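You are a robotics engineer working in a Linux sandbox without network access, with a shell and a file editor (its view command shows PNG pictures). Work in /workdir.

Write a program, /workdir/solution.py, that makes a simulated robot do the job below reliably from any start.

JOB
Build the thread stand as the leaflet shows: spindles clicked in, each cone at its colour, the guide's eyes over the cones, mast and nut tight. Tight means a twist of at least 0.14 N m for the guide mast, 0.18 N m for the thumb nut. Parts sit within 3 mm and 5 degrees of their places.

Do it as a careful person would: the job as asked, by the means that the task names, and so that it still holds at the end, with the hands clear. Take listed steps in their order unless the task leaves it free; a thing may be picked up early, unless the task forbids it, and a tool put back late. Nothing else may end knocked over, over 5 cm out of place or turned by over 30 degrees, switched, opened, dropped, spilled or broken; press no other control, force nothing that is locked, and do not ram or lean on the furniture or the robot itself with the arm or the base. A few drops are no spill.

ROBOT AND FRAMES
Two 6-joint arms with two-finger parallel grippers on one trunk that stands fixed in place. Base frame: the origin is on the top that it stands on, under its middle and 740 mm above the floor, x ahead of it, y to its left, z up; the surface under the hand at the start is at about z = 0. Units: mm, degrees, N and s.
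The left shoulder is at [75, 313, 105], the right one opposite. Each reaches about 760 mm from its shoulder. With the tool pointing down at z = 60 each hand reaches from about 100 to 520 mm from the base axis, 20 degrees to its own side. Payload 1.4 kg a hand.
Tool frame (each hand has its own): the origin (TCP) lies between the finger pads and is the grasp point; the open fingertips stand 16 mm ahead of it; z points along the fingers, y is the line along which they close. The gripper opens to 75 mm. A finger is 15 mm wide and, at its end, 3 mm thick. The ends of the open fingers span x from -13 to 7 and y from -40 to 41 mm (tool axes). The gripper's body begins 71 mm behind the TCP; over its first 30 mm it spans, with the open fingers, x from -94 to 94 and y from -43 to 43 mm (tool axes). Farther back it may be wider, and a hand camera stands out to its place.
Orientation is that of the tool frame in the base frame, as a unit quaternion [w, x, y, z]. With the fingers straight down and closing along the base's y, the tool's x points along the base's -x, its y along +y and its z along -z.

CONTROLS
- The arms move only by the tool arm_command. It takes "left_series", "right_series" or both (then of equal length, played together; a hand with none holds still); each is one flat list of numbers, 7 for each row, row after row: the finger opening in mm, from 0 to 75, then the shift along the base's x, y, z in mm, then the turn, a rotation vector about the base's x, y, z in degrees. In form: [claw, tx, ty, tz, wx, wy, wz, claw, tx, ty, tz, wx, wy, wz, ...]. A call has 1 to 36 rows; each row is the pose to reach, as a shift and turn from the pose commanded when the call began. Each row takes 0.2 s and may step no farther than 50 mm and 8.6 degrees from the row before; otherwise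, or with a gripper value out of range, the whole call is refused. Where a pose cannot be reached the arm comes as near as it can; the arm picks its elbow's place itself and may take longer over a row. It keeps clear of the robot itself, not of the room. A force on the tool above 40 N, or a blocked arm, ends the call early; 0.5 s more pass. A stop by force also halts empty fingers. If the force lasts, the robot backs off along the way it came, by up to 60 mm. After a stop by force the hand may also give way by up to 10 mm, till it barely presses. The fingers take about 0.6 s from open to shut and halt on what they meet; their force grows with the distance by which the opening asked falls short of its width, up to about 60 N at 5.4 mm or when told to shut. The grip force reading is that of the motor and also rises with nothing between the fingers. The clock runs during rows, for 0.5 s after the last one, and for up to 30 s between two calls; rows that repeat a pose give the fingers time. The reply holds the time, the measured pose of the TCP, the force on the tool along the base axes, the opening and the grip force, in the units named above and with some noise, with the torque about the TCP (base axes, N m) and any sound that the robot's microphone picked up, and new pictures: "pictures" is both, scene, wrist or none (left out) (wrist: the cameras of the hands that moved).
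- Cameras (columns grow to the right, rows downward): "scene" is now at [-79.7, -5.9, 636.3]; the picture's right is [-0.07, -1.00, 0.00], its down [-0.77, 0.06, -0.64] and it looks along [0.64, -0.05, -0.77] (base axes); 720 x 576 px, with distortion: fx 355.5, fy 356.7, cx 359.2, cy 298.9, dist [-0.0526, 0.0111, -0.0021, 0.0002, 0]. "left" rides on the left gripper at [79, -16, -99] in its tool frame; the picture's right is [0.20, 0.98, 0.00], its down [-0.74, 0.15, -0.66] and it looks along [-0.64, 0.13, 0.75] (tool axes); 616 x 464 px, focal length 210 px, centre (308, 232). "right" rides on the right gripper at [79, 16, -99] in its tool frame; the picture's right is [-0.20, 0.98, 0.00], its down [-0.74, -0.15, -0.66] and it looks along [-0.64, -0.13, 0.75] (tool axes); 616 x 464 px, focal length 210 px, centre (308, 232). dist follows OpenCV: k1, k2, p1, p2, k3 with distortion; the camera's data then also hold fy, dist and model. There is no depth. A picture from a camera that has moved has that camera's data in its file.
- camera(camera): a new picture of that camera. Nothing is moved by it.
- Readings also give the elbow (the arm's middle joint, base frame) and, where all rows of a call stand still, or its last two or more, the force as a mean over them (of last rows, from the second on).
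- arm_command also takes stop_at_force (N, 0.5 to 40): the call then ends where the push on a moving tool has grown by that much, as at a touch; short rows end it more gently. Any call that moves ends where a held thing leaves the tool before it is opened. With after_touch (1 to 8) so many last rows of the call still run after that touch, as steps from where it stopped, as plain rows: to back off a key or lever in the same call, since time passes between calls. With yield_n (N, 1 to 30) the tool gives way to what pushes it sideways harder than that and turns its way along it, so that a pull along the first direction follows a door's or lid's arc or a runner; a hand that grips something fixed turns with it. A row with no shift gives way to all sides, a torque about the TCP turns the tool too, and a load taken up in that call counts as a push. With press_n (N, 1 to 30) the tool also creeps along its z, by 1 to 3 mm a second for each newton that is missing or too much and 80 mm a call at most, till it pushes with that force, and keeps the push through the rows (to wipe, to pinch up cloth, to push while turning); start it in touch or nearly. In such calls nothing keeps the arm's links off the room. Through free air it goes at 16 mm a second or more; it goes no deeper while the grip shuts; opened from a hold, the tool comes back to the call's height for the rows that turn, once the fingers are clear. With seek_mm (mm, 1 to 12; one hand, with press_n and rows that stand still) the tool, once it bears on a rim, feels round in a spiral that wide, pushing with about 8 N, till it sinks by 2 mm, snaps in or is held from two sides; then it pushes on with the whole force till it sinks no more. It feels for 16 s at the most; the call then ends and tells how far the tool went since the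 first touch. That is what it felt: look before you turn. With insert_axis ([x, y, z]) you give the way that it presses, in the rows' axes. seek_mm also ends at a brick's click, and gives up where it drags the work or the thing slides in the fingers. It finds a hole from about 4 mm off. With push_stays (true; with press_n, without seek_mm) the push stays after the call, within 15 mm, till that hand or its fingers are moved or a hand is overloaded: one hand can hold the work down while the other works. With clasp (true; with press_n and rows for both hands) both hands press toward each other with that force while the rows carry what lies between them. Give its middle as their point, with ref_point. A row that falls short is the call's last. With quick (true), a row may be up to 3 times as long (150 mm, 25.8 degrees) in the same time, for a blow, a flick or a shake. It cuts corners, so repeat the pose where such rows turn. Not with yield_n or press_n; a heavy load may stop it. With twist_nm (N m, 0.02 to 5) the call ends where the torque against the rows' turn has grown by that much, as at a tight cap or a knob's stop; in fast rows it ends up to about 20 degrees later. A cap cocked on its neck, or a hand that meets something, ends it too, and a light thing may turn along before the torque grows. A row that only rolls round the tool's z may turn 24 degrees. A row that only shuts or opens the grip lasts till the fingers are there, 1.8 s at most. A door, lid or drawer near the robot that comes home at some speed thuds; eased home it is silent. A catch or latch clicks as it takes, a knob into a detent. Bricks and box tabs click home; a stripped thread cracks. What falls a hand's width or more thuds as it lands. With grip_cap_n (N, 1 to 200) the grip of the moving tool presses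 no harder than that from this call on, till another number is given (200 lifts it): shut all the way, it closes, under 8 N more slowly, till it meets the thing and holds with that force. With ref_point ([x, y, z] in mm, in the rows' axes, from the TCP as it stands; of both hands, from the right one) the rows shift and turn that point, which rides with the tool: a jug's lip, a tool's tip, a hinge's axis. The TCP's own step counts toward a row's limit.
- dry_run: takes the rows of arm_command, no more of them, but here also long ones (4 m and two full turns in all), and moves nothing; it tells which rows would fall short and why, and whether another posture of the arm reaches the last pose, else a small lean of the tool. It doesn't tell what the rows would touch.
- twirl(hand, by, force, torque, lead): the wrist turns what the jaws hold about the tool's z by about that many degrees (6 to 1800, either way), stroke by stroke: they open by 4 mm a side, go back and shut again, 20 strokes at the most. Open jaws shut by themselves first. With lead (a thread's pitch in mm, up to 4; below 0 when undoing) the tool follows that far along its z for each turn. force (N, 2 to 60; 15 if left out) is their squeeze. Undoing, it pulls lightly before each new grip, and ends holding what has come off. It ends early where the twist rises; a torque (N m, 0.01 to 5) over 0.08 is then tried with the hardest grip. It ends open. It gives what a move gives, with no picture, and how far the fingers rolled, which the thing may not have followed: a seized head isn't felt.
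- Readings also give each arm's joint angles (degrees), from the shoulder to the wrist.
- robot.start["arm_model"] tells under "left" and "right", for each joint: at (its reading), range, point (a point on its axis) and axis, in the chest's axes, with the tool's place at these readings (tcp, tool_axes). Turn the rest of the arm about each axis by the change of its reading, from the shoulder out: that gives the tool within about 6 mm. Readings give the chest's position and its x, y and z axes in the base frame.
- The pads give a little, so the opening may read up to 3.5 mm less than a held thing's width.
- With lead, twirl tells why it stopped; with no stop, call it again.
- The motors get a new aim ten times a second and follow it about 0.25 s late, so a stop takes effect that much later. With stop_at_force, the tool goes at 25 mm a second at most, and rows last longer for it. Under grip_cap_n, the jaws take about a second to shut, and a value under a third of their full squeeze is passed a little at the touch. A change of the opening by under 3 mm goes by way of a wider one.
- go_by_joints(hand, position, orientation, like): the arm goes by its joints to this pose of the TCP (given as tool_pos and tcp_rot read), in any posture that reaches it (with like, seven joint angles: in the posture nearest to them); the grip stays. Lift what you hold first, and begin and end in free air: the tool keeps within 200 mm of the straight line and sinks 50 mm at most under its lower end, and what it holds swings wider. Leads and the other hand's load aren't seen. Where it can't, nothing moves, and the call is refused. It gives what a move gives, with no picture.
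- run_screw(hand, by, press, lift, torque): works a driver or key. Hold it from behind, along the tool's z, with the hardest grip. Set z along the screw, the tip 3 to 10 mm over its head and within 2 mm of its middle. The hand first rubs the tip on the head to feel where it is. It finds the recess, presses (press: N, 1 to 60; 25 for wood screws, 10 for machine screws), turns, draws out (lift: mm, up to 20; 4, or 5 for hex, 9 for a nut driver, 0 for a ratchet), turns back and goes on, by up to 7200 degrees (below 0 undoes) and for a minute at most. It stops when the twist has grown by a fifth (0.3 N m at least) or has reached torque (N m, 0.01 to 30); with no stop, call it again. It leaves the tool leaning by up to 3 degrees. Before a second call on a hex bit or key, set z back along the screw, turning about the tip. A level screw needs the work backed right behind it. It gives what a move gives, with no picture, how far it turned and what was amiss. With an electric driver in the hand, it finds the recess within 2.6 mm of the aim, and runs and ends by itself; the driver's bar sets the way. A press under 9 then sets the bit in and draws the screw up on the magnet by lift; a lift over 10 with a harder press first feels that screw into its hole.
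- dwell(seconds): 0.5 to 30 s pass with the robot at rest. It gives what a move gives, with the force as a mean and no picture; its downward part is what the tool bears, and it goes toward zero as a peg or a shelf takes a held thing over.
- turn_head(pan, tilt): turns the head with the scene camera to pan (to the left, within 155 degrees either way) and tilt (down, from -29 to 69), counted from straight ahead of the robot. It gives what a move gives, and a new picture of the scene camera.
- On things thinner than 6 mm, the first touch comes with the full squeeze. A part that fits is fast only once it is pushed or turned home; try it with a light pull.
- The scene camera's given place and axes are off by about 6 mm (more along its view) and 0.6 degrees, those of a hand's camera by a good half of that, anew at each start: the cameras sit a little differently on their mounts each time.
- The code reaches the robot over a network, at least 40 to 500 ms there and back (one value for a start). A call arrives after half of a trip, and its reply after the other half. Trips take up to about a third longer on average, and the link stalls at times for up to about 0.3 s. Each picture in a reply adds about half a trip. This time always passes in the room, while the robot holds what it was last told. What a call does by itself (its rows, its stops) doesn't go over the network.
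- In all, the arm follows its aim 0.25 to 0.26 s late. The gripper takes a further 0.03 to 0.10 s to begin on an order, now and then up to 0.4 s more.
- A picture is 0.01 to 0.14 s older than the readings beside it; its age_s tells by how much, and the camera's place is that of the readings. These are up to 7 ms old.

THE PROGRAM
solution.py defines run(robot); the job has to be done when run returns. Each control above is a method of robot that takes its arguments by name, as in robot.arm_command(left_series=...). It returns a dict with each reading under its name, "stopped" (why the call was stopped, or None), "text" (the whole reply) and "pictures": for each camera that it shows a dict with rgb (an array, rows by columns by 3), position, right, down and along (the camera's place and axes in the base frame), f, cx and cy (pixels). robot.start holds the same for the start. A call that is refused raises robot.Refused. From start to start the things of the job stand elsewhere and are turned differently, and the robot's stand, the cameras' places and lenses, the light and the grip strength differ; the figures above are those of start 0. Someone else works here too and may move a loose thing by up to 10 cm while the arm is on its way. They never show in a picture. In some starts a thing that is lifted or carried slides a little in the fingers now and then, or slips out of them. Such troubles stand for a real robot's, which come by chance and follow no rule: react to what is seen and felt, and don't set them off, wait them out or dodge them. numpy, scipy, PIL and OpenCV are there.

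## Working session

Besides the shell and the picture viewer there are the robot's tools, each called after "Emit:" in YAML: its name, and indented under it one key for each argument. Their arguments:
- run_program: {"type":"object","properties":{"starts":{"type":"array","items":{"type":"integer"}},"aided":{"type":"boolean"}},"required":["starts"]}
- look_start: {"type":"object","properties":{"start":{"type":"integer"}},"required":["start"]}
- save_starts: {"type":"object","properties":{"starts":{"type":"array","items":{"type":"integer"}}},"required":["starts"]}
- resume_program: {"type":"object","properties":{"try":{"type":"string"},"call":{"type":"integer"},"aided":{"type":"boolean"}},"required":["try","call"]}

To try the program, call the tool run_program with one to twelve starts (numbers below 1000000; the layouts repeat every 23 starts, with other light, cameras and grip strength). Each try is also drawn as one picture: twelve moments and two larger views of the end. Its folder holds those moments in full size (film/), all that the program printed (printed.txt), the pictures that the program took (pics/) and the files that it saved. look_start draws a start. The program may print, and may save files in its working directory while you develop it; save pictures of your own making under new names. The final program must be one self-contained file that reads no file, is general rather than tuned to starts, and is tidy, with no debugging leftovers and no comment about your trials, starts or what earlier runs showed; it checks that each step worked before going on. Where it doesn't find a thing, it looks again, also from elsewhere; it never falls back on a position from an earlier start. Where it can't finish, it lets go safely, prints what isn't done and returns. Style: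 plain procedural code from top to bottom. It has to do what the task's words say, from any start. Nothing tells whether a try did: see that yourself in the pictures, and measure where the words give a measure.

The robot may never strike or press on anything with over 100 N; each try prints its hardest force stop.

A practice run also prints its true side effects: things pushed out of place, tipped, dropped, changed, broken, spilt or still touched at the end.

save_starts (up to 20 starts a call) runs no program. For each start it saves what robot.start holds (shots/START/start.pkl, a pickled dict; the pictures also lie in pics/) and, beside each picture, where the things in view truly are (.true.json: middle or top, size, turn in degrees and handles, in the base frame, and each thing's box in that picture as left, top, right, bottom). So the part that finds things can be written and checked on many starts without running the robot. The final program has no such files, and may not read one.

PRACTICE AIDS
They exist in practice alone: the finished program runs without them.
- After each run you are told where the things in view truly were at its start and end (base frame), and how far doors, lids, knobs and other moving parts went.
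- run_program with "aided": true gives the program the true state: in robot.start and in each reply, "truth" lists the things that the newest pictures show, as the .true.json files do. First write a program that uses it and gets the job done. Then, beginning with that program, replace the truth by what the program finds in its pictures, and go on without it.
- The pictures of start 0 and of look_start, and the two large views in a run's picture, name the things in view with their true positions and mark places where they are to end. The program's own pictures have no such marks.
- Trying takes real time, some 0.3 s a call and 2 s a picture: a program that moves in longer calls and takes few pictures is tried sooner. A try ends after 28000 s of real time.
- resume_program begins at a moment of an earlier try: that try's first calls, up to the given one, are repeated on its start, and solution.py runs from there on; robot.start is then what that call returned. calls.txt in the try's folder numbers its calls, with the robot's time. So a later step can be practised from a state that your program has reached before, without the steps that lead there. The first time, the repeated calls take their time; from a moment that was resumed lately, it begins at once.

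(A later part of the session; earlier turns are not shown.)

Emit:
run_program:
  starts: [139,140,142,143,144,145,146,148,151,152,153,155]
  aided: true

```text
start 139: the program ran to its end; ended at 2651 s after 1259 calls; force stops 0; side effects: none; picture: runs/022_start139/film.png
truly, at the start (base frame, mm): felt pad middle [174.0, -6.0, 5.0], turned -160.0 degrees; cone adapter middle [168.0, 142.0, 17.0], turned -6.0 degrees; red overlock cone middle [394.0, -170.0, 53.0], turned -63.0 degrees; felt pad middle [205.0, 389.0, 5.0], turned -35.0 degrees; cone adapter middle [310.0, 436.0, 17.0], turned -168.0 degrees; blue overlock cone middle [435.0, -262.0, 53.0], turned -4.0 degrees; felt pad middle [436.0, 554.0, 5.0], turned 137.0 degrees; cone adapter middle [150.0, 263.0, 17.0], turned -107.0 degrees; yellow overlock cone middle [421.0, -375.0, 53.0], turned 49.0 degrees; felt pad middle [406.0, 247.0, 5.0], turned 49.0 degrees; cone adapter middle [514.0, 466.0, 17.0], turned 117.0 degrees; green overlock cone middle [475.0, -181.0, 53.0], turned -87.0 degrees; thread guide middle [166.0, -151.0, 8.0], turned -165.0 degrees; spindle middle [505.0, 367.0, 62.0], turned -63.0 degrees; spindle middle [525.0, 327.0, 62.0], turned -63.0 degrees; spindle middle [545.0, 288.0, 62.0], turned -63.0 degrees
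truly, at the end (base frame, mm): felt pad middle [410.0, 107.0, 22.0], turned 170.0 degrees; red overlock cone middle [411.0, 106.0, 80.0], turned -90.0 degrees; felt pad middle [297.0, -6.0, 22.0], turned -110.0 degrees; blue overlock cone middle [410.0, -6.0, 80.0], turned -137.0 degrees; felt pad middle [298.0, 106.0, 22.0], turned 31.0 degrees; yellow overlock cone middle [298.0, 108.0, 80.0], turned 96.0 degrees; green overlock cone middle [298.0, -5.0, 80.0], turned -56.0 degrees; thread guide middle [355.0, 50.0, 190.0], turned -90.0 degrees; guide mast middle [354.0, 50.0, 113.0], turned 110.0 degrees; thumb nut middle [354.0, 50.0, 210.0], turned 159.0 degrees
full
Trying again, as the mast does not go on.
Done: mast.
Done: spindles.
Done: felt pads.
Done: adapters.
Trying again, as practice drop.
Trying again, as practice drop.
Done: cones.
Trying again, as practice drop.
Done: guide.
Trying again, as the nut is not where it was.
Trying again, as practice drop.
Trying again, as the nut does not go on.
Trying again, as the nut does not go on.
Done: thumb nut.
calls 1260 cpu 229 real 4590

start 140: the program ran to its end; ended at 2224 s after 1099 calls; force stops 0; side effects: none; picture: runs/022_start140/film.png
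truly, at the start (base frame, mm): felt pad middle [462.0, 187.0, 5.0], turned 173.0 degrees; cone adapter middle [280.0, 459.0, 17.0], turned 159.0 degrees; red overlock cone middle [478.0, -203.0, 53.0], turned -64.0 degrees; felt pad middle [220.0, 568.0, 5.0], turned 63.0 degrees; cone adapter middle [138.0, 239.0, 17.0], turned -142.0 degrees; blue overlock cone middle [343.0, -410.0, 53.0], turned 88.0 degrees; felt pad middle [224.0, 278.0, 5.0], turned 6.0 degrees; cone adapter middle [277.0, 348.0, 17.0], turned 103.0 degrees; yellow overlock cone middle [625.0, -269.0, 53.0], turned -153.0 degrees; felt pad middle [534.0, 447.0, 5.0], turned -164.0 degrees; cone adapter middle [171.0, 449.0, 17.0], turned -111.0 degrees; green overlock cone middle [489.0, -16.0, 53.0], turned -95.0 degrees; thread guide middle [210.0, -104.0, 8.0], turned -76.0 degrees; spindle middle [402.0, 428.0, 62.0], turned -77.0 degrees; spindle middle [412.0, 385.0, 62.0], turned -77.0 degrees; spindle middle [424.0, 340.0, 62.0], turned -78.0 degrees
truly, at the end (base frame, mm): felt pad middle [248.0, 156.0, 22.0], turned -173.0 degrees; red overlock cone middle [360.0, 156.0, 80.0], turned -80.0 degrees; felt pad middle [360.0, 156.0, 22.0], turned -12.0 degrees; blue overlock cone middle [360.0, 44.0, 80.0], turned 177.0 degrees; felt pad middle [360.0, 44.0, 22.0], turned -40.0 degrees; yellow overlock cone middle [248.0, 156.0, 80.0], turned -137.0 degrees; felt pad middle [248.0, 45.0, 22.0], turned -119.0 degrees; green overlock cone middle [248.0, 45.0, 80.0], turned -66.0 degrees; thread guide middle [305.0, 101.0, 190.0], turned -91.0 degrees; guide mast middle [304.0, 100.0, 113.0], turned -65.0 degrees; thumb nut middle [304.0, 100.0, 210.0], turned -142.0 degrees
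full
Done: mast.
Done: spindles.
Trying again, as the pad is not where it was.
Done: felt pads.
Trying again, as practice drop.
Trying again, as practice drop.
Trying again, as practice drop.
Done: adapters.
Trying again, as practice drop.
Done: cones.
Trying again, as practice drop.
Done: guide.
Trying again, as practice drop.
Trying again, as the right arm was stopped: stopped in row 18 (right hand): the held thing left the tool; the commanded pose is now the measured one.
Done: thumb nut.
calls 1100 cpu 245 real 3808

start 142: the program ran to its end; ended at 2051 s after 639 calls; force stops 1, the hardest at 40 N; side effects: none; picture: runs/022_start142/film.png
truly, at the start (base frame, mm): felt pad middle [264.0, 482.0, 5.0], turned 58.0 degrees; red overlock cone middle [425.0, 3.0, 53.0], turned -97.0 degrees; felt pad middle [131.0, 423.0, 5.0], turned 69.0 degrees; cone adapter middle [277.0, 598.0, 17.0], turned -175.0 degrees; blue overlock cone middle [324.0, -131.0, 53.0], turned 40.0 degrees; felt pad middle [254.0, 682.0, 5.0], turned 122.0 degrees; cone adapter middle [336.0, 632.0, 17.0], turned -33.0 degrees; yellow overlock cone middle [503.0, -5.0, 53.0], turned -172.0 degrees; felt pad middle [153.0, 656.0, 5.0], turned -84.0 degrees; green overlock cone middle [356.0, 129.0, 53.0], turned 51.0 degrees; thread guide middle [168.0, 74.0, 8.0], turned 148.0 degrees; spindle middle [433.0, 600.0, 62.0], turned -87.0 degrees; spindle middle [435.0, 556.0, 62.0], turned -87.0 degrees; spindle middle [437.0, 512.0, 62.0], turned -87.0 degrees; spindle middle [439.0, 468.0, 62.0], turned -87.0 degrees; guide mast middle [198.0, -93.0, 96.0], turned 82.0 degrees
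truly, at the end (base frame, mm): felt pad middle [264.0, 482.0, 5.0], turned 58.0 degrees; cone adapter middle [311.0, 771.0, 17.0], turned 53.0 degrees; red overlock cone middle [425.0, 3.0, 53.0], turned -97.0 degrees; felt pad middle [131.0, 423.0, 5.0], turned 69.0 degrees; cone adapter middle [277.0, 598.0, 17.0], turned -175.0 degrees; blue overlock cone middle [324.0, -131.0, 53.0], turned 40.0 degrees; felt pad middle [254.0, 682.0, 5.0], turned 122.0 degrees; cone adapter middle [336.0, 632.0, 17.0], turned -33.0 degrees; yellow overlock cone middle [503.0, -5.0, 53.0], turned -172.0 degrees; felt pad middle [153.0, 656.0, 5.0], turned -84.0 degrees; cone adapter middle [396.0, 787.0, 17.0], turned 10.0 degrees; green overlock cone middle [356.0, 129.0, 53.0], turned 51.0 degrees; thread guide middle [168.0, 74.0, 8.0], turned 148.0 degrees; spindle middle [432.0, 599.0, 62.0], turned -88.0 degrees; spindle middle [352.0, 383.0, 23.0], turned -92.0 degrees; spindle middle [360.0, 356.0, 59.0], turned -180.0 degrees
reduced
Trying again, as practice drop.
Done: mast.
Trying again, as practice drop.
Trying again, as the spindle is not where it was.
Trying again, as practice drop.
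Trying again, as the spindle is not where it was.
Trying again, as the spindle is not where it was.
Trying again, as the spindle is not where it was.
Trying again, as something is in the way to the spindle.
Trying again, as the spindle is not where it was.
Trying again, as the fingers don't get to the spindle.
Trying again, as the right arm was stopped: stopped in row 1 (right hand): the force on the tool passed its limit at 40 N (the readings are from after the stop); the commanded pose is now the measured one.
Trying again, as the fingers missed the spindle.
Trying again, as the fingers missed the spindle.
Trying again, as the fingers missed the spindle.
Trying again, as the spindle is not where it was.
GAVE UP spindle the spindle could not be put in its place
Stopped, as gave up. Not done: spindles, felt pads, adapters, cones, guide, thumb nut.
calls 640 cpu 844 real 3670

start 143: the program ran to its end; ended at 4431 s after 2056 calls; force stops 0; side effects: none; picture: runs/022_start143/film.png
truly, at the start (base frame, mm): felt pad middle [538.0, 158.0, 5.0], turned -120.0 degrees; cone adapter middle [294.0, 582.0, 17.0], turned -6.0 degrees; red overlock cone middle [449.0, -240.0, 53.0], turned -71.0 degrees; felt pad middle [183.0, 233.0, 5.0], turned -10.0 degrees; cone adapter middle [423.0, 350.0, 17.0], turned -93.0 degrees; blue overlock cone middle [372.0, -383.0, 53.0], turned 10.0 degrees; felt pad middle [370.0, 285.0, 5.0], turned 12.0 degrees; cone adapter middle [390.0, 453.0, 17.0], turned -133.0 degrees; yellow overlock cone middle [563.0, -254.0, 53.0], turned -17.0 degrees; felt pad middle [491.0, 559.0, 5.0], turned 34.0 degrees; cone adapter middle [310.0, 206.0, 17.0], turned 148.0 degrees; green overlock cone middle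 [543.0, 16.0, 53.0], turned 55.0 degrees; thread guide middle [244.0, -161.0, 8.0], turned -113.0 degrees; spindle middle [484.0, 386.0, 62.0], turned -90.0 degrees; spindle middle [484.0, 342.0, 62.0], turned -90.0 degrees; spindle middle [484.0, 298.0, 62.0], turned -90.0 degrees
truly, at the end (base frame, mm): felt pad middle [298.0, 106.0, 22.0], turned -134.0 degrees; red overlock cone middle [408.0, 106.0, 80.0], turned -71.0 degrees; felt pad middle [410.0, -6.0, 22.0], turned -10.0 degrees; blue overlock cone middle [412.0, -3.0, 99.0], turned -42.0 degrees; felt pad middle [410.0, 106.0, 22.0], turned -63.0 degrees; yellow overlock cone middle [297.0, 106.0, 80.0], turned 155.0 degrees; felt pad middle [298.0, -6.0, 22.0], turned 46.0 degrees; cone adapter middle [411.0, -6.0, 44.0], turned -124.0 degrees; green overlock cone middle [298.0, -5.0, 80.0], turned 41.0 degrees; thread guide middle [353.0, 50.0, 190.0], turned -89.0 degrees; guide mast middle [354.0, 50.0, 113.0], turned -56.0 degrees; thumb nut middle [351.0, -157.0, 13.0], turned -172.0 degrees; thread stand base middle [354.0, 50.0, 15.0], turned -90.0 degrees; leaflet middle [707.0, 43.0, 133.0], turned -89.0 degrees
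full
Trying again, as the mast does not go on.
Done: mast.
Done: spindles.
Done: felt pads.
Trying again, as practice drop.
Trying again, as practice drop.
Trying again, as practice drop.
Trying again, as no adapter is to be found.
Trying again, as no adapter is to be found.
Trying again, as no adapter is to be found.
GAVE UP adapter too many calls
Done: adapters.
Trying again, as the right arm was stopped: stopped in row 11 (right hand): the held thing left the tool; the commanded pose is now the measured one.
Trying again, as the fingers don't get to the blue.
GAVE UP blue the blue could not be put in its place
Trying again, as practice drop.
Trying again, as the right arm was stopped: stopped in row 9 (right hand): the held thing left the tool; the commanded pose is now the measured one.
Done: cones.
Trying again, as practice drop.
Done: guide.
Trying again, as practice drop.
Trying again, as the nut does not go on.
^^^^^^^^^^^^^^^^^^^^^
  File "solution.py", line 2428, in play
    return _play(hand, commands, **options)
  File "solution.py", line 1263, in play
    reply = act("arm_command", **{hand + "_series": [float(number) for number in series]}, **options)
  File "solution.py", line 1229, in act
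    reply = getattr(ROBOT["robot"], control)(**arguments)
  File "solution.py", line 2490, in call
    if t - _T0 > _CAP and not _os.environ.get("REPLAY"): raise RuntimeError("dev time cap")
                                                         ^^^^^^^^^^^^^^^^^^^^^^^^^^^^^^^^^^
RuntimeError: dev time cap

calls 2057 cpu 501 real 6305

start 144: the program ran to its end; ended at 3228 s after 1450 calls; force stops 0; side effects: none; picture: runs/022_start144/film.png
truly, at the start (base frame, mm): felt pad middle [40.0, 130.0, 5.0], turned -5.0 degrees; cone adapter middle [272.0, 520.0, 17.0], turned 154.0 degrees; red overlock cone middle [369.0, -131.0, 53.0], turned -153.0 degrees; felt pad middle [160.0, 406.0, 5.0], turned -104.0 degrees; cone adapter middle [483.0, 496.0, 17.0], turned -13.0 degrees; blue overlock cone middle [315.0, -225.0, 53.0], turned -27.0 degrees; felt pad middle [293.0, 379.0, 5.0], turned 88.0 degrees; cone adapter middle [233.0, 457.0, 17.0], turned 157.0 degrees; yellow overlock cone middle [481.0, -221.0, 53.0], turned 137.0 degrees; felt pad middle [413.0, 251.0, 5.0], turned -109.0 degrees; cone adapter middle [260.0, 649.0, 17.0], turned -80.0 degrees; green overlock cone middle [395.0, -27.0, 53.0], turned -179.0 degrees; thread guide middle [147.0, -87.0, 8.0], turned -86.0 degrees; spindle middle [399.0, 483.0, 62.0], turned -99.0 degrees; spindle middle [393.0, 440.0, 62.0], turned -99.0 degrees; spindle middle [386.0, 396.0, 62.0], turned -99.0 degrees
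truly, at the end (base frame, mm): felt pad middle [310.0, 94.0, 22.0], turned -19.0 degrees; red overlock cone middle [309.0, 206.0, 80.0], turned -168.0 degrees; felt pad middle [310.0, 206.0, 22.0], turned -89.0 degrees; blue overlock cone middle [310.0, 93.0, 80.0], turned 48.0 degrees; felt pad middle [198.0, 205.0, 22.0], turned 3.0 degrees; yellow overlock cone middle [198.0, 206.0, 80.0], turned 121.0 degrees; felt pad middle [198.0, 94.0, 22.0], turned -71.0 degrees; green overlock cone middle [198.0, 94.0, 80.0], turned -163.0 degrees; thread guide middle [255.0, 150.0, 190.0], turned -90.0 degrees; guide mast middle [254.0, 150.0, 113.0], turned -47.0 degrees; thumb nut middle [254.0, 150.0, 210.0], turned 93.0 degrees
full
Trying again, as the left arm was stopped: stopped in row 16 (left hand): the held thing left the tool; the commanded pose is now the measured one.
Trying again, as the mast does not go on.
Trying again, as the mast is not where it was.
Trying again, as the right arm was stopped: stopped in row 10 (right hand): the held thing left the tool; the commanded pose is now the measured one.
Done: mast.
Trying again, as the spindle does not go on.
Done: spindles.
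Trying again, as the pad is not where it was.
Done: felt pads.
Trying again, as practice drop.
Done: adapters.
Done: cones.
Trying again, as practice drop.
Done: guide.
Trying again, as practice drop.
Trying again, as the nut is not where it was.
Done: thumb nut.
calls 1451 cpu 677 real 5998

start 145: the program ran to its end; ended at 3633 s after 1625 calls; force stops 0; side effects: none; picture: runs/022_start145/film.png
truly, at the start (base frame, mm): cone adapter middle [307.0, 301.0, 17.0], turned -91.0 degrees; red overlock cone middle [444.0, -342.0, 53.0], turned -24.0 degrees; felt pad middle [172.0, 303.0, 5.0], turned 62.0 degrees; cone adapter middle [333.0, 223.0, 17.0], turned 115.0 degrees; blue overlock cone middle [429.0, -443.0, 53.0], turned -116.0 degrees; felt pad middle [181.0, 33.0, 5.0], turned -2.0 degrees; cone adapter middle [444.0, 439.0, 17.0], turned -175.0 degrees; yellow overlock cone middle [518.0, -484.0, 53.0], turned 60.0 degrees; felt pad middle [547.0, 34.0, 5.0], turned -44.0 degrees; cone adapter middle [570.0, 304.0, 17.0], turned -35.0 degrees; green overlock cone middle [475.0, -225.0, 53.0], turned 142.0 degrees; thread guide middle [308.0, -288.0, 8.0], turned -100.0 degrees; spindle middle [447.0, 234.0, 62.0], turned -89.0 degrees; spindle middle [447.0, 190.0, 62.0], turned -89.0 degrees; spindle middle [448.0, 146.0, 62.0], turned -89.0 degrees; spindle middle [449.0, 102.0, 62.0], turned -89.0 degrees
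truly, at the end (base frame, mm): felt pad middle [411.0, 6.0, 32.0], turned -179.0 degrees; cone adapter middle [307.0, 301.0, 17.0], turned -91.0 degrees; red overlock cone middle [411.0, 4.0, 89.0], turned -119.0 degrees; felt pad middle [172.0, 303.0, 5.0], turned 62.0 degrees; cone adapter middle [297.0, -106.0, 44.0], turned -37.0 degrees; blue overlock cone middle [429.0, -443.0, 53.0], turned -116.0 degrees; felt pad middle [410.0, 5.0, 22.0], turned -63.0 degrees; yellow overlock cone middle [518.0, -484.0, 53.0], turned 60.0 degrees; felt pad middle [298.0, -105.0, 22.0], turned -70.0 degrees; cone adapter middle [570.0, 304.0, 17.0], turned -35.0 degrees; green overlock cone middle [298.0, -106.0, 80.0], turned 174.0 degrees; thread guide middle [355.0, -50.0, 190.0], turned -91.0 degrees; spindle middle [447.0, 189.0, 62.0], turned -89.0 degrees; spindle middle [441.0, 139.0, 62.0], turned -86.0 degrees; spindle middle [298.0, -106.0, 59.0], turned 44.0 degrees; guide mast middle [354.0, -50.0, 113.0], turned 150.0 degrees
reduced
Trying again, as practice drop.
Trying again, as the mast needs another grip to be screwed.
Done: mast.
Trying again, as practice drop.
Trying again, as practice drop.
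Done: spindles.
Trying again, as practice drop.
Trying again, as practice drop.
Done: felt pads.
Trying again, as practice drop.
GAVE UP adapter the adapter could not be put in its place
Trying again, as practice drop.
Done: adapters.
Trying again, as practice drop.
GAVE UP red the red could not be put in its place
Trying again, as practice drop.
Done: cones.
Trying again, as practice drop.
Done: guide.
Trying again, as practice drop.
Done: thumb nut.
calls 1626 cpu 585 real 5972

start 146: the program ran to its end; ended at 3520 s after 1364 calls; force stops 0; side effects: ts knob was dropped, not set down; ts cone3 was dropped, not set down; ts cone2 was dropped, not set down; picture: runs/022_start146/film.png
truly, at the start (base frame, mm): felt pad middle [157.0, 200.0, 5.0], turned -58.0 degrees; cone adapter middle [263.0, 303.0, 17.0], turned 144.0 degrees; red overlock cone middle [470.0, -321.0, 53.0], turned -69.0 degrees; felt pad middle [615.0, 334.0, 5.0], turned -86.0 degrees; cone adapter middle [375.0, 403.0, 17.0], turned 146.0 degrees; blue overlock cone middle [428.0, -446.0, 53.0], turned 86.0 degrees; felt pad middle [523.0, 228.0, 5.0], turned 100.0 degrees; yellow overlock cone middle [597.0, -312.0, 53.0], turned -76.0 degrees; felt pad middle [179.0, 81.0, 5.0], turned 87.0 degrees; cone adapter middle [340.0, 293.0, 17.0], turned -85.0 degrees; green overlock cone middle [519.0, -222.0, 53.0], turned -110.0 degrees; thread guide middle [319.0, -285.0, 8.0], turned -118.0 degrees; spindle middle [433.0, 266.0, 62.0], turned -87.0 degrees; spindle middle [439.0, 216.0, 62.0], turned -87.0 degrees; spindle middle [442.0, 172.0, 62.0], turned -87.0 degrees; spindle middle [444.0, 128.0, 62.0], turned -87.0 degrees
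truly, at the end (base frame, mm): felt pad middle [298.0, 6.0, 22.0], turned 161.0 degrees; cone adapter middle [263.0, 303.0, 17.0], turned 144.0 degrees; red overlock cone middle [470.0, -321.0, 53.0], turned -69.0 degrees; felt pad middle [429.0, 66.0, 17.0], turned -112.0 degrees; blue overlock cone middle [433.0, -449.0, 53.0], turned 74.0 degrees; felt pad middle [523.0, 228.0, 5.0], turned 100.0 degrees; yellow overlock cone middle [297.0, 6.0, 80.0], turned -57.0 degrees; felt pad middle [298.0, -106.0, 22.0], turned 57.0 degrees; cone adapter middle [340.0, 293.0, 17.0], turned -85.0 degrees; green overlock cone middle [295.0, -107.0, 80.0], turned 19.0 degrees; thread guide middle [354.0, -50.0, 190.0], turned -83.0 degrees; spindle middle [437.0, 216.0, 62.0], turned -86.0 degrees; spindle middle [441.0, 172.0, 62.0], turned -86.0 degrees; guide mast middle [354.0, -50.0, 113.0], turned -114.0 degrees; thumb nut middle [400.0, 39.0, 30.0], turned -144.0 degrees
reduced
Trying again, as practice drop.
Trying again, as the mast needs another grip to be screwed.
Done: mast.
Trying again, as practice drop.
Trying again, as practice drop.
Trying again, as the base plate is not where it was.
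Done: spindles.
Trying again, as practice drop.
Done: felt pads.
Trying again, as practice drop.
Trying again, as practice drop.
Done: adapters.
Trying again, as practice drop.
Trying again, as the green is not where it was.
Trying again, as the green is not where it was.
Trying again, as practice drop.
Done: cones.
Trying again, as practice drop.
Done: guide.
Trying again, as practice drop.
Trying again, as the fingers missed the nut.
Trying again, as no nut is to be found.
Trying again, as no nut is to be found.
GAVE UP nut too many calls
Done: thumb nut.
calls 1365 cpu 539 real 4941

start 148: the program ran to its end; ended at 3900 s after 1835 calls; force stops 5, the hardest at 40 N; side effects: none; picture: runs/022_start148/film.png
truly, at the start (base frame, mm): felt pad middle [291.0, 125.0, 5.0], turned -125.0 degrees; cone adapter middle [175.0, 200.0, 17.0], turned 139.0 degrees; red overlock cone middle [602.0, -313.0, 53.0], turned 72.0 degrees; felt pad middle [240.0, 437.0, 5.0], turned -62.0 degrees; cone adapter middle [259.0, 321.0, 17.0], turned -65.0 degrees; blue overlock cone middle [468.0, -394.0, 53.0], turned 41.0 degrees; felt pad middle [332.0, 253.0, 5.0], turned -97.0 degrees; cone adapter middle [561.0, 167.0, 17.0], turned 149.0 degrees; yellow overlock cone middle [598.0, -444.0, 53.0], turned -40.0 degrees; felt pad middle [380.0, 486.0, 5.0], turned 25.0 degrees; cone adapter middle [537.0, 343.0, 17.0], turned 103.0 degrees; green overlock cone middle [526.0, -207.0, 53.0], turned 143.0 degrees; thread guide middle [387.0, -243.0, 8.0], turned 82.0 degrees; spindle middle [483.0, 252.0, 62.0], turned -107.0 degrees; spindle middle [471.0, 210.0, 62.0], turned -107.0 degrees; spindle middle [458.0, 168.0, 62.0], turned -107.0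 degrees
truly, at the end (base frame, mm): felt pad middle [410.0, -106.0, 22.0], turned -81.0 degrees; red overlock cone middle [410.0, 6.0, 80.0], turned 98.0 degrees; felt pad middle [298.0, 6.0, 22.0], turned -167.0 degrees; blue overlock cone middle [409.0, -106.0, 80.0], turned 103.0 degrees; felt pad middle [410.0, 6.0, 22.0], turned -172.0 degrees; yellow overlock cone middle [297.0, 7.0, 80.0], turned 153.0 degrees; felt pad middle [298.0, -106.0, 22.0], turned -20.0 degrees; green overlock cone middle [297.0, -106.0, 80.0], turned 174.0 degrees; thread guide middle [355.0, -50.0, 190.0], turned 89.0 degrees; guide mast middle [354.0, -50.0, 113.0], turned 157.0 degrees; thumb nut middle [354.0, -50.0, 210.0], turned -140.0 degrees
full
Trying again, as the mast does not go on.
Done: mast.
Trying again, as the left arm was stopped: stopped in row 19 (left hand): the held thing left the tool; the commanded pose is now the measured one.
Done: spindles.
Done: felt pads.
Trying again, as practice drop.
Trying again, as the left arm was stopped: stopped in row 16 (left hand): the force on the tool passed its limit at 40 N (the readings are from after the stop); the commanded pose is now the measured one.
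Trying again, as the left arm was stopped: stopped in row 14 (left hand): the force on the tool passed its limit at 40 N (the readings are from after the stop); the commanded pose is now the measured one.
Trying again, as the left arm was stopped: stopped in row 32 (left hand): the force on the tool passed its limit at 40 N (the readings are from after the stop); the commanded pose is now the measured one.
Trying again, as the left arm was stopped: stopped in row 24 (left hand): the arm was blocked (forearm on something outside); the commanded pose is now the measured one.
Trying again, as the left arm was stopped: stopped in row 28 (left hand): the arm was blocked (forearm on something outside); the commanded pose is now the measured one.
Trying again, as the left arm was stopped: stopped in row 25 (left hand): the arm was blocked; the commanded pose is now the measured one.
GAVE UP adapter too many calls
Trying again, as the left arm was stopped: stopped in row 26 (left hand): the force on the tool passed its limit at 40 N (the readings are from after the stop); the commanded pose is now the measured one.
Trying again, as the left arm was stopped: stopped in row 22 (left hand): the arm was blocked (forearm on something outside); the commanded pose is now the measured one.
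Done: adapters.
Trying again, as the left arm was stopped: stopped in row 28 (left hand): the force on the tool passed its limit at 40 N (the readings are from after the stop); the commanded pose is now the measured one.
Trying again, as practice drop.
Trying again, as practice drop.
Trying again, as practice drop.
Done: cones.
Trying again, as the right arm was stopped: stopped in row 8 (right hand): the held thing left the tool; the commanded pose is now the measured one.
Done: guide.
Trying again, as practice drop.
Done: thumb nut.
calls 1836 cpu 439 real 5576

start 151: the program ran to its end; ended at 1785 s after 397 calls; force stops 0; side effects: ts mast on the floor; picture: runs/022_start151/film.png
truly, at the start (base frame, mm): felt pad middle [450.0, 280.0, 5.0], turned 95.0 degrees; cone adapter middle [207.0, 759.0, 17.0], turned -46.0 degrees; red overlock cone middle [492.0, 8.0, 53.0], turned 65.0 degrees; felt pad middle [193.0, 610.0, 5.0], turned 73.0 degrees; cone adapter middle [95.0, 504.0, 17.0], turned -11.0 degrees; blue overlock cone middle [275.0, -50.0, 53.0], turned -90.0 degrees; felt pad middle [469.0, 362.0, 5.0], turned -1.0 degrees; cone adapter middle [182.0, 445.0, 17.0], turned 56.0 degrees; yellow overlock cone middle [310.0, -145.0, 53.0], turned -102.0 degrees; felt pad middle [287.0, 696.0, 5.0], turned -30.0 degrees; cone adapter middle [481.0, 553.0, 17.0], turned -16.0 degrees; green overlock cone middle [374.0, 81.0, 53.0], turned -117.0 degrees; thread guide middle [232.0, 90.0, 8.0], turned -99.0 degrees; spindle middle [401.0, 644.0, 62.0], turned -90.0 degrees; spindle middle [401.0, 600.0, 62.0], turned -90.0 degrees; spindle middle [400.0, 556.0, 62.0], turned -90.0 degrees
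truly, at the end (base frame, mm): felt pad middle [450.0, 280.0, 5.0], turned 95.0 degrees; red overlock cone middle [492.0, 8.0, 53.0], turned 65.0 degrees; felt pad middle [193.0, 610.0, 5.0], turned 73.0 degrees; cone adapter middle [95.0, 504.0, 17.0], turned -11.0 degrees; blue overlock cone middle [275.0, -50.0, 53.0], turned -90.0 degrees; felt pad middle [469.0, 362.0, 5.0], turned -1.0 degrees; cone adapter middle [182.0, 445.0, 17.0], turned 56.0 degrees; yellow overlock cone middle [310.0, -145.0, 53.0], turned -102.0 degrees; felt pad middle [287.0, 696.0, 5.0], turned -30.0 degrees; cone adapter middle [481.0, 553.0, 17.0], turned -16.0 degrees; green overlock cone middle [374.0, 81.0, 53.0], turned -117.0 degrees; thread guide middle [232.0, 90.0, 8.0], turned -99.0 degrees; spindle middle [401.0, 644.0, 62.0], turned -90.0 degrees; spindle middle [401.0, 600.0, 62.0], turned -90.0 degrees; spindle middle [400.0, 556.0, 62.0], turned -90.0 degrees; spindle middle [400.0, 512.0, 62.0], turned -90.0 degrees
reduced
Trying again, as practice drop.
Trying again, as no mast is to be found.
Trying again, as no mast is to be found.
Trying again, as no mast is to be found.
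GAVE UP mast too many calls
Stopped, as gave up. Not done: mast, spindles, felt pads, adapters, cones, guide, thumb nut.
^^^^^^^^^^^^^^^^^^^^^
  File "solution.py", line 2428, in play
    return _play(hand, commands, **options)
  File "solution.py", line 1263, in play
    reply = act("arm_command", **{hand + "_series": [float(number) for number in series]}, **options)
  File "solution.py", line 1229, in act
    reply = getattr(ROBOT["robot"], control)(**arguments)
  File "solution.py", line 2490, in call
    if t - _T0 > _CAP and not _os.environ.get("REPLAY"): raise RuntimeError("dev time cap")
                                                         ^^^^^^^^^^^^^^^^^^^^^^^^^^^^^^^^^^
RuntimeError: dev time cap

calls 398 cpu 3419 real 6366

start 152: the program ran to its end; ended at 2473 s after 1115 calls; force stops 0; side effects: none; picture: runs/022_start152/film.png
truly, at the start (base frame, mm): felt pad middle [273.0, 583.0, 5.0], turned -79.0 degrees; cone adapter middle [616.0, 445.0, 17.0], turned 136.0 degrees; red overlock cone middle [379.0, -250.0, 53.0], turned 179.0 degrees; felt pad middle [329.0, 474.0, 5.0], turned -51.0 degrees; cone adapter middle [474.0, 238.0, 17.0], turned -40.0 degrees; blue overlock cone middle [469.0, -423.0, 53.0], turned 106.0 degrees; felt pad middle [269.0, 262.0, 5.0], turned -1.0 degrees; cone adapter middle [223.0, 448.0, 17.0], turned 160.0 degrees; yellow overlock cone middle [569.0, -277.0, 53.0], turned 51.0 degrees; felt pad middle [253.0, 360.0, 5.0], turned 142.0 degrees; cone adapter middle [502.0, 360.0, 17.0], turned -166.0 degrees; green overlock cone middle [471.0, -153.0, 53.0], turned 178.0 degrees; thread guide middle [141.0, -80.0, 8.0], turned 96.0 degrees; spindle middle [421.0, 447.0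, 62.0], turned -94.0 degrees; spindle middle [418.0, 403.0, 62.0], turned -94.0 degrees; spindle middle [413.0, 366.0, 62.0], turned -95.0 degrees
truly, at the end (base frame, mm): felt pad middle [411.0, 106.0, 22.0], turned 170.0 degrees; cone adapter middle [616.0, 445.0, 17.0], turned 136.0 degrees; red overlock cone middle [409.0, 105.0, 80.0], turned -171.0 degrees; felt pad middle [410.0, -6.0, 22.0], turned -111.0 degrees; blue overlock cone middle [410.0, -6.0, 80.0], turned -174.0 degrees; felt pad middle [269.0, 262.0, 5.0], turned -1.0 degrees; yellow overlock cone middle [569.0, -277.0, 53.0], turned 51.0 degrees; felt pad middle [253.0, 360.0, 5.0], turned 142.0 degrees; cone adapter middle [502.0, 360.0, 17.0], turned -166.0 degrees; green overlock cone middle [471.0, -153.0, 53.0], turned 178.0 degrees; thread guide middle [354.0, 50.0, 190.0], turned 178.0 degrees; spindle middle [417.0, 403.0, 62.0], turned -95.0 degrees; spindle middle [412.0, 366.0, 62.0], turned -96.0 degrees; guide mast middle [354.0, 50.0, 113.0], turned -145.0 degrees; thumb nut middle [354.0, 50.0, 210.0], turned 152.0 degrees
reduced
Trying again, as practice drop.
Done: mast.
Trying again, as practice drop.
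Trying again, as practice drop.
Done: spindles.
Done: felt pads.
Trying again, as practice drop.
Trying again, as practice drop.
Done: adapters.
Trying again, as practice drop.
Trying again, as practice drop.
Done: cones.
Trying again, as practice drop.
Done: guide.
Trying again, as practice drop.
Done: thumb nut.
calls 1116 cpu 424 real 4478

start 153: the program ran to its end; ended at 1570 s after 512 calls; force stops 0; side effects: none; picture: runs/022_start153/film.png
truly, at the start (base frame, mm): felt pad middle [483.0, 332.0, 5.0], turned -106.0 degrees; cone adapter middle [214.0, 662.0, 17.0], turned 160.0 degrees; red overlock cone middle [419.0, -60.0, 53.0], turned -67.0 degrees; felt pad middle [368.0, 496.0, 5.0], turned -175.0 degrees; cone adapter middle [137.0, 530.0, 17.0], turned -28.0 degrees; blue overlock cone middle [270.0, -94.0, 53.0], turned 57.0 degrees; felt pad middle [474.0, 188.0, 5.0], turned -102.0 degrees; cone adapter middle [532.0, 651.0, 17.0], turned 169.0 degrees; yellow overlock cone middle [476.0, -149.0, 53.0], turned 26.0 degrees; felt pad middle [138.0, 444.0, 5.0], turned -28.0 degrees; green overlock cone middle [401.0, 50.0, 53.0], turned 4.0 degrees; thread guide middle [280.0, 50.0, 8.0], turned -80.0 degrees; spindle middle [485.0, 550.0, 62.0], turned -99.0 degrees; spindle middle [478.0, 507.0, 62.0], turned -99.0 degrees; spindle middle [471.0, 463.0, 62.0], turned -99.0 degrees; spindle middle [464.0, 420.0, 62.0], turned -99.0 degrees
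truly, at the end (base frame, mm): felt pad middle [484.0, 322.0, 5.0], turned -101.0 degrees; cone adapter middle [214.0, 662.0, 17.0], turned 160.0 degrees; red overlock cone middle [419.0, -60.0, 53.0], turned -67.0 degrees; felt pad middle [368.0, 496.0, 5.0], turned -175.0 degrees; cone adapter middle [137.0, 530.0, 17.0], turned -28.0 degrees; blue overlock cone middle [270.0, -94.0, 53.0], turned 57.0 degrees; felt pad middle [474.0, 188.0, 5.0], turned -102.0 degrees; cone adapter middle [532.0, 651.0, 17.0], turned 169.0 degrees; yellow overlock cone middle [476.0, -149.0, 53.0], turned 26.0 degrees; felt pad middle [138.0, 444.0, 5.0], turned -28.0 degrees; cone adapter middle [341.0, 755.0, 17.0], turned -23.0 degrees; green overlock cone middle [401.0, 50.0, 53.0], turned 4.0 degrees; thread guide middle [280.0, 50.0, 8.0], turned -80.0 degrees; spindle middle [485.0, 550.0, 62.0], turned -99.0 degrees; spindle middle [478.0, 507.0, 62.0], turned -99.0 degrees; spindle middle [471.0, 463.0, 62.0], turned -99.0 degrees
reduced
Trying again, as practice drop.
Done: mast.
Trying again, as practice drop.
Trying again, as the fingers missed the spindle.
Trying again, as the fingers missed the spindle.
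Trying again, as the fingers missed the spindle.
Trying again, as the fingers missed the spindle.
Trying again, as the fingers missed the spindle.
Trying again, as the fingers missed the spindle.
Trying again, as the fingers missed the spindle.
Trying again, as the spindle is not where it was.
Trying again, as the spindle is not where it was.
Trying again, as the fingers missed the spindle.
Trying again, as the fingers missed the spindle.
GAVE UP spindle the spindle could not be put in its place
Stopped, as gave up. Not done: spindles, felt pads, adapters, cones, guide, thumb nut.
calls 513 cpu 477 real 2803

start 155: the program ran to its end; ended at 3165 s after 1264 calls; force stops 0; side effects: none; picture: runs/022_start155/film.png
truly, at the start (base frame, mm): felt pad middle [243.0, 357.0, 5.0], turned 126.0 degrees; cone adapter middle [331.0, 476.0, 17.0], turned -145.0 degrees; red overlock cone middle [603.0, -165.0, 53.0], turned 161.0 degrees; cone adapter middle [208.0, 581.0, 17.0], turned 170.0 degrees; blue overlock cone middle [447.0, -129.0, 53.0], turned 105.0 degrees; felt pad middle [527.0, 100.0, 5.0], turned -19.0 degrees; cone adapter middle [318.0, 603.0, 17.0], turned -56.0 degrees; yellow overlock cone middle [543.0, -260.0, 53.0], turned -83.0 degrees; felt pad middle [541.0, 191.0, 5.0], turned -124.0 degrees; cone adapter middle [401.0, 466.0, 17.0], turned -6.0 degrees; green overlock cone middle [544.0, -11.0, 53.0], turned 43.0 degrees; thread guide middle [304.0, -96.0, 8.0], turned -97.0 degrees; spindle middle [475.0, 478.0, 62.0], turned -92.0 degrees; spindle middle [473.0, 434.0, 62.0], turned -92.0 degrees; spindle middle [472.0, 390.0, 62.0], turned -92.0 degrees; spindle middle [470.0, 346.0, 62.0], turned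 -92.0 degrees
truly, at the end (base frame, mm): felt pad middle [410.0, 45.0, 22.0], turned 62.0 degrees; red overlock cone middle [603.0, -165.0, 53.0], turned 161.0 degrees; felt pad middle [113.0, 412.0, 5.0], turned 4.0 degrees; cone adapter middle [208.0, 581.0, 17.0], turned 170.0 degrees; blue overlock cone middle [410.0, 45.0, 80.0], turned -81.0 degrees; felt pad middle [527.0, 100.0, 5.0], turned -19.0 degrees; yellow overlock cone middle [298.0, 157.0, 80.0], turned -53.0 degrees; felt pad middle [298.0, 156.0, 22.0], turned -56.0 degrees; cone adapter middle [401.0, 466.0, 17.0], turned -6.0 degrees; green overlock cone middle [544.0, -11.0, 53.0], turned 43.0 degrees; thread guide middle [354.0, 99.0, 190.0], turned -89.0 degrees; spindle middle [474.0, 478.0, 62.0], turned -93.0 degrees; spindle middle [367.0, 77.0, 23.0], turned 158.0 degrees; guide mast middle [354.0, 100.0, 113.0], turned 144.0 degrees; thumb nut middle [354.0, 100.0, 210.0], turned -177.0 degrees
reduced
Trying again, as practice drop.
Trying again, as the right arm was stopped: stopped in row 22 (right hand): the held thing left the tool; the commanded pose is now the measured one.
Trying again, as the mast needs another grip to be screwed.
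Done: mast.
Trying again, as practice drop.
Trying again, as the spindle is not where it was.
Trying again, as practice drop.
Done: spindles.
Trying again, as practice drop.
Trying again, as practice drop.
Done: felt pads.
Trying again, as practice drop.
Trying again, as the adapter is not where it was.
Trying again, as practice drop.
Done: adapters.
Trying again, as practice drop.
Trying again, as practice drop.
Done: cones.
Trying again, as practice drop.
Trying again, as no guide is to be found.
Done: guide.
Trying again, as practice drop.
Done: thumb nut.
calls 1265 cpu 674 real 5085
```

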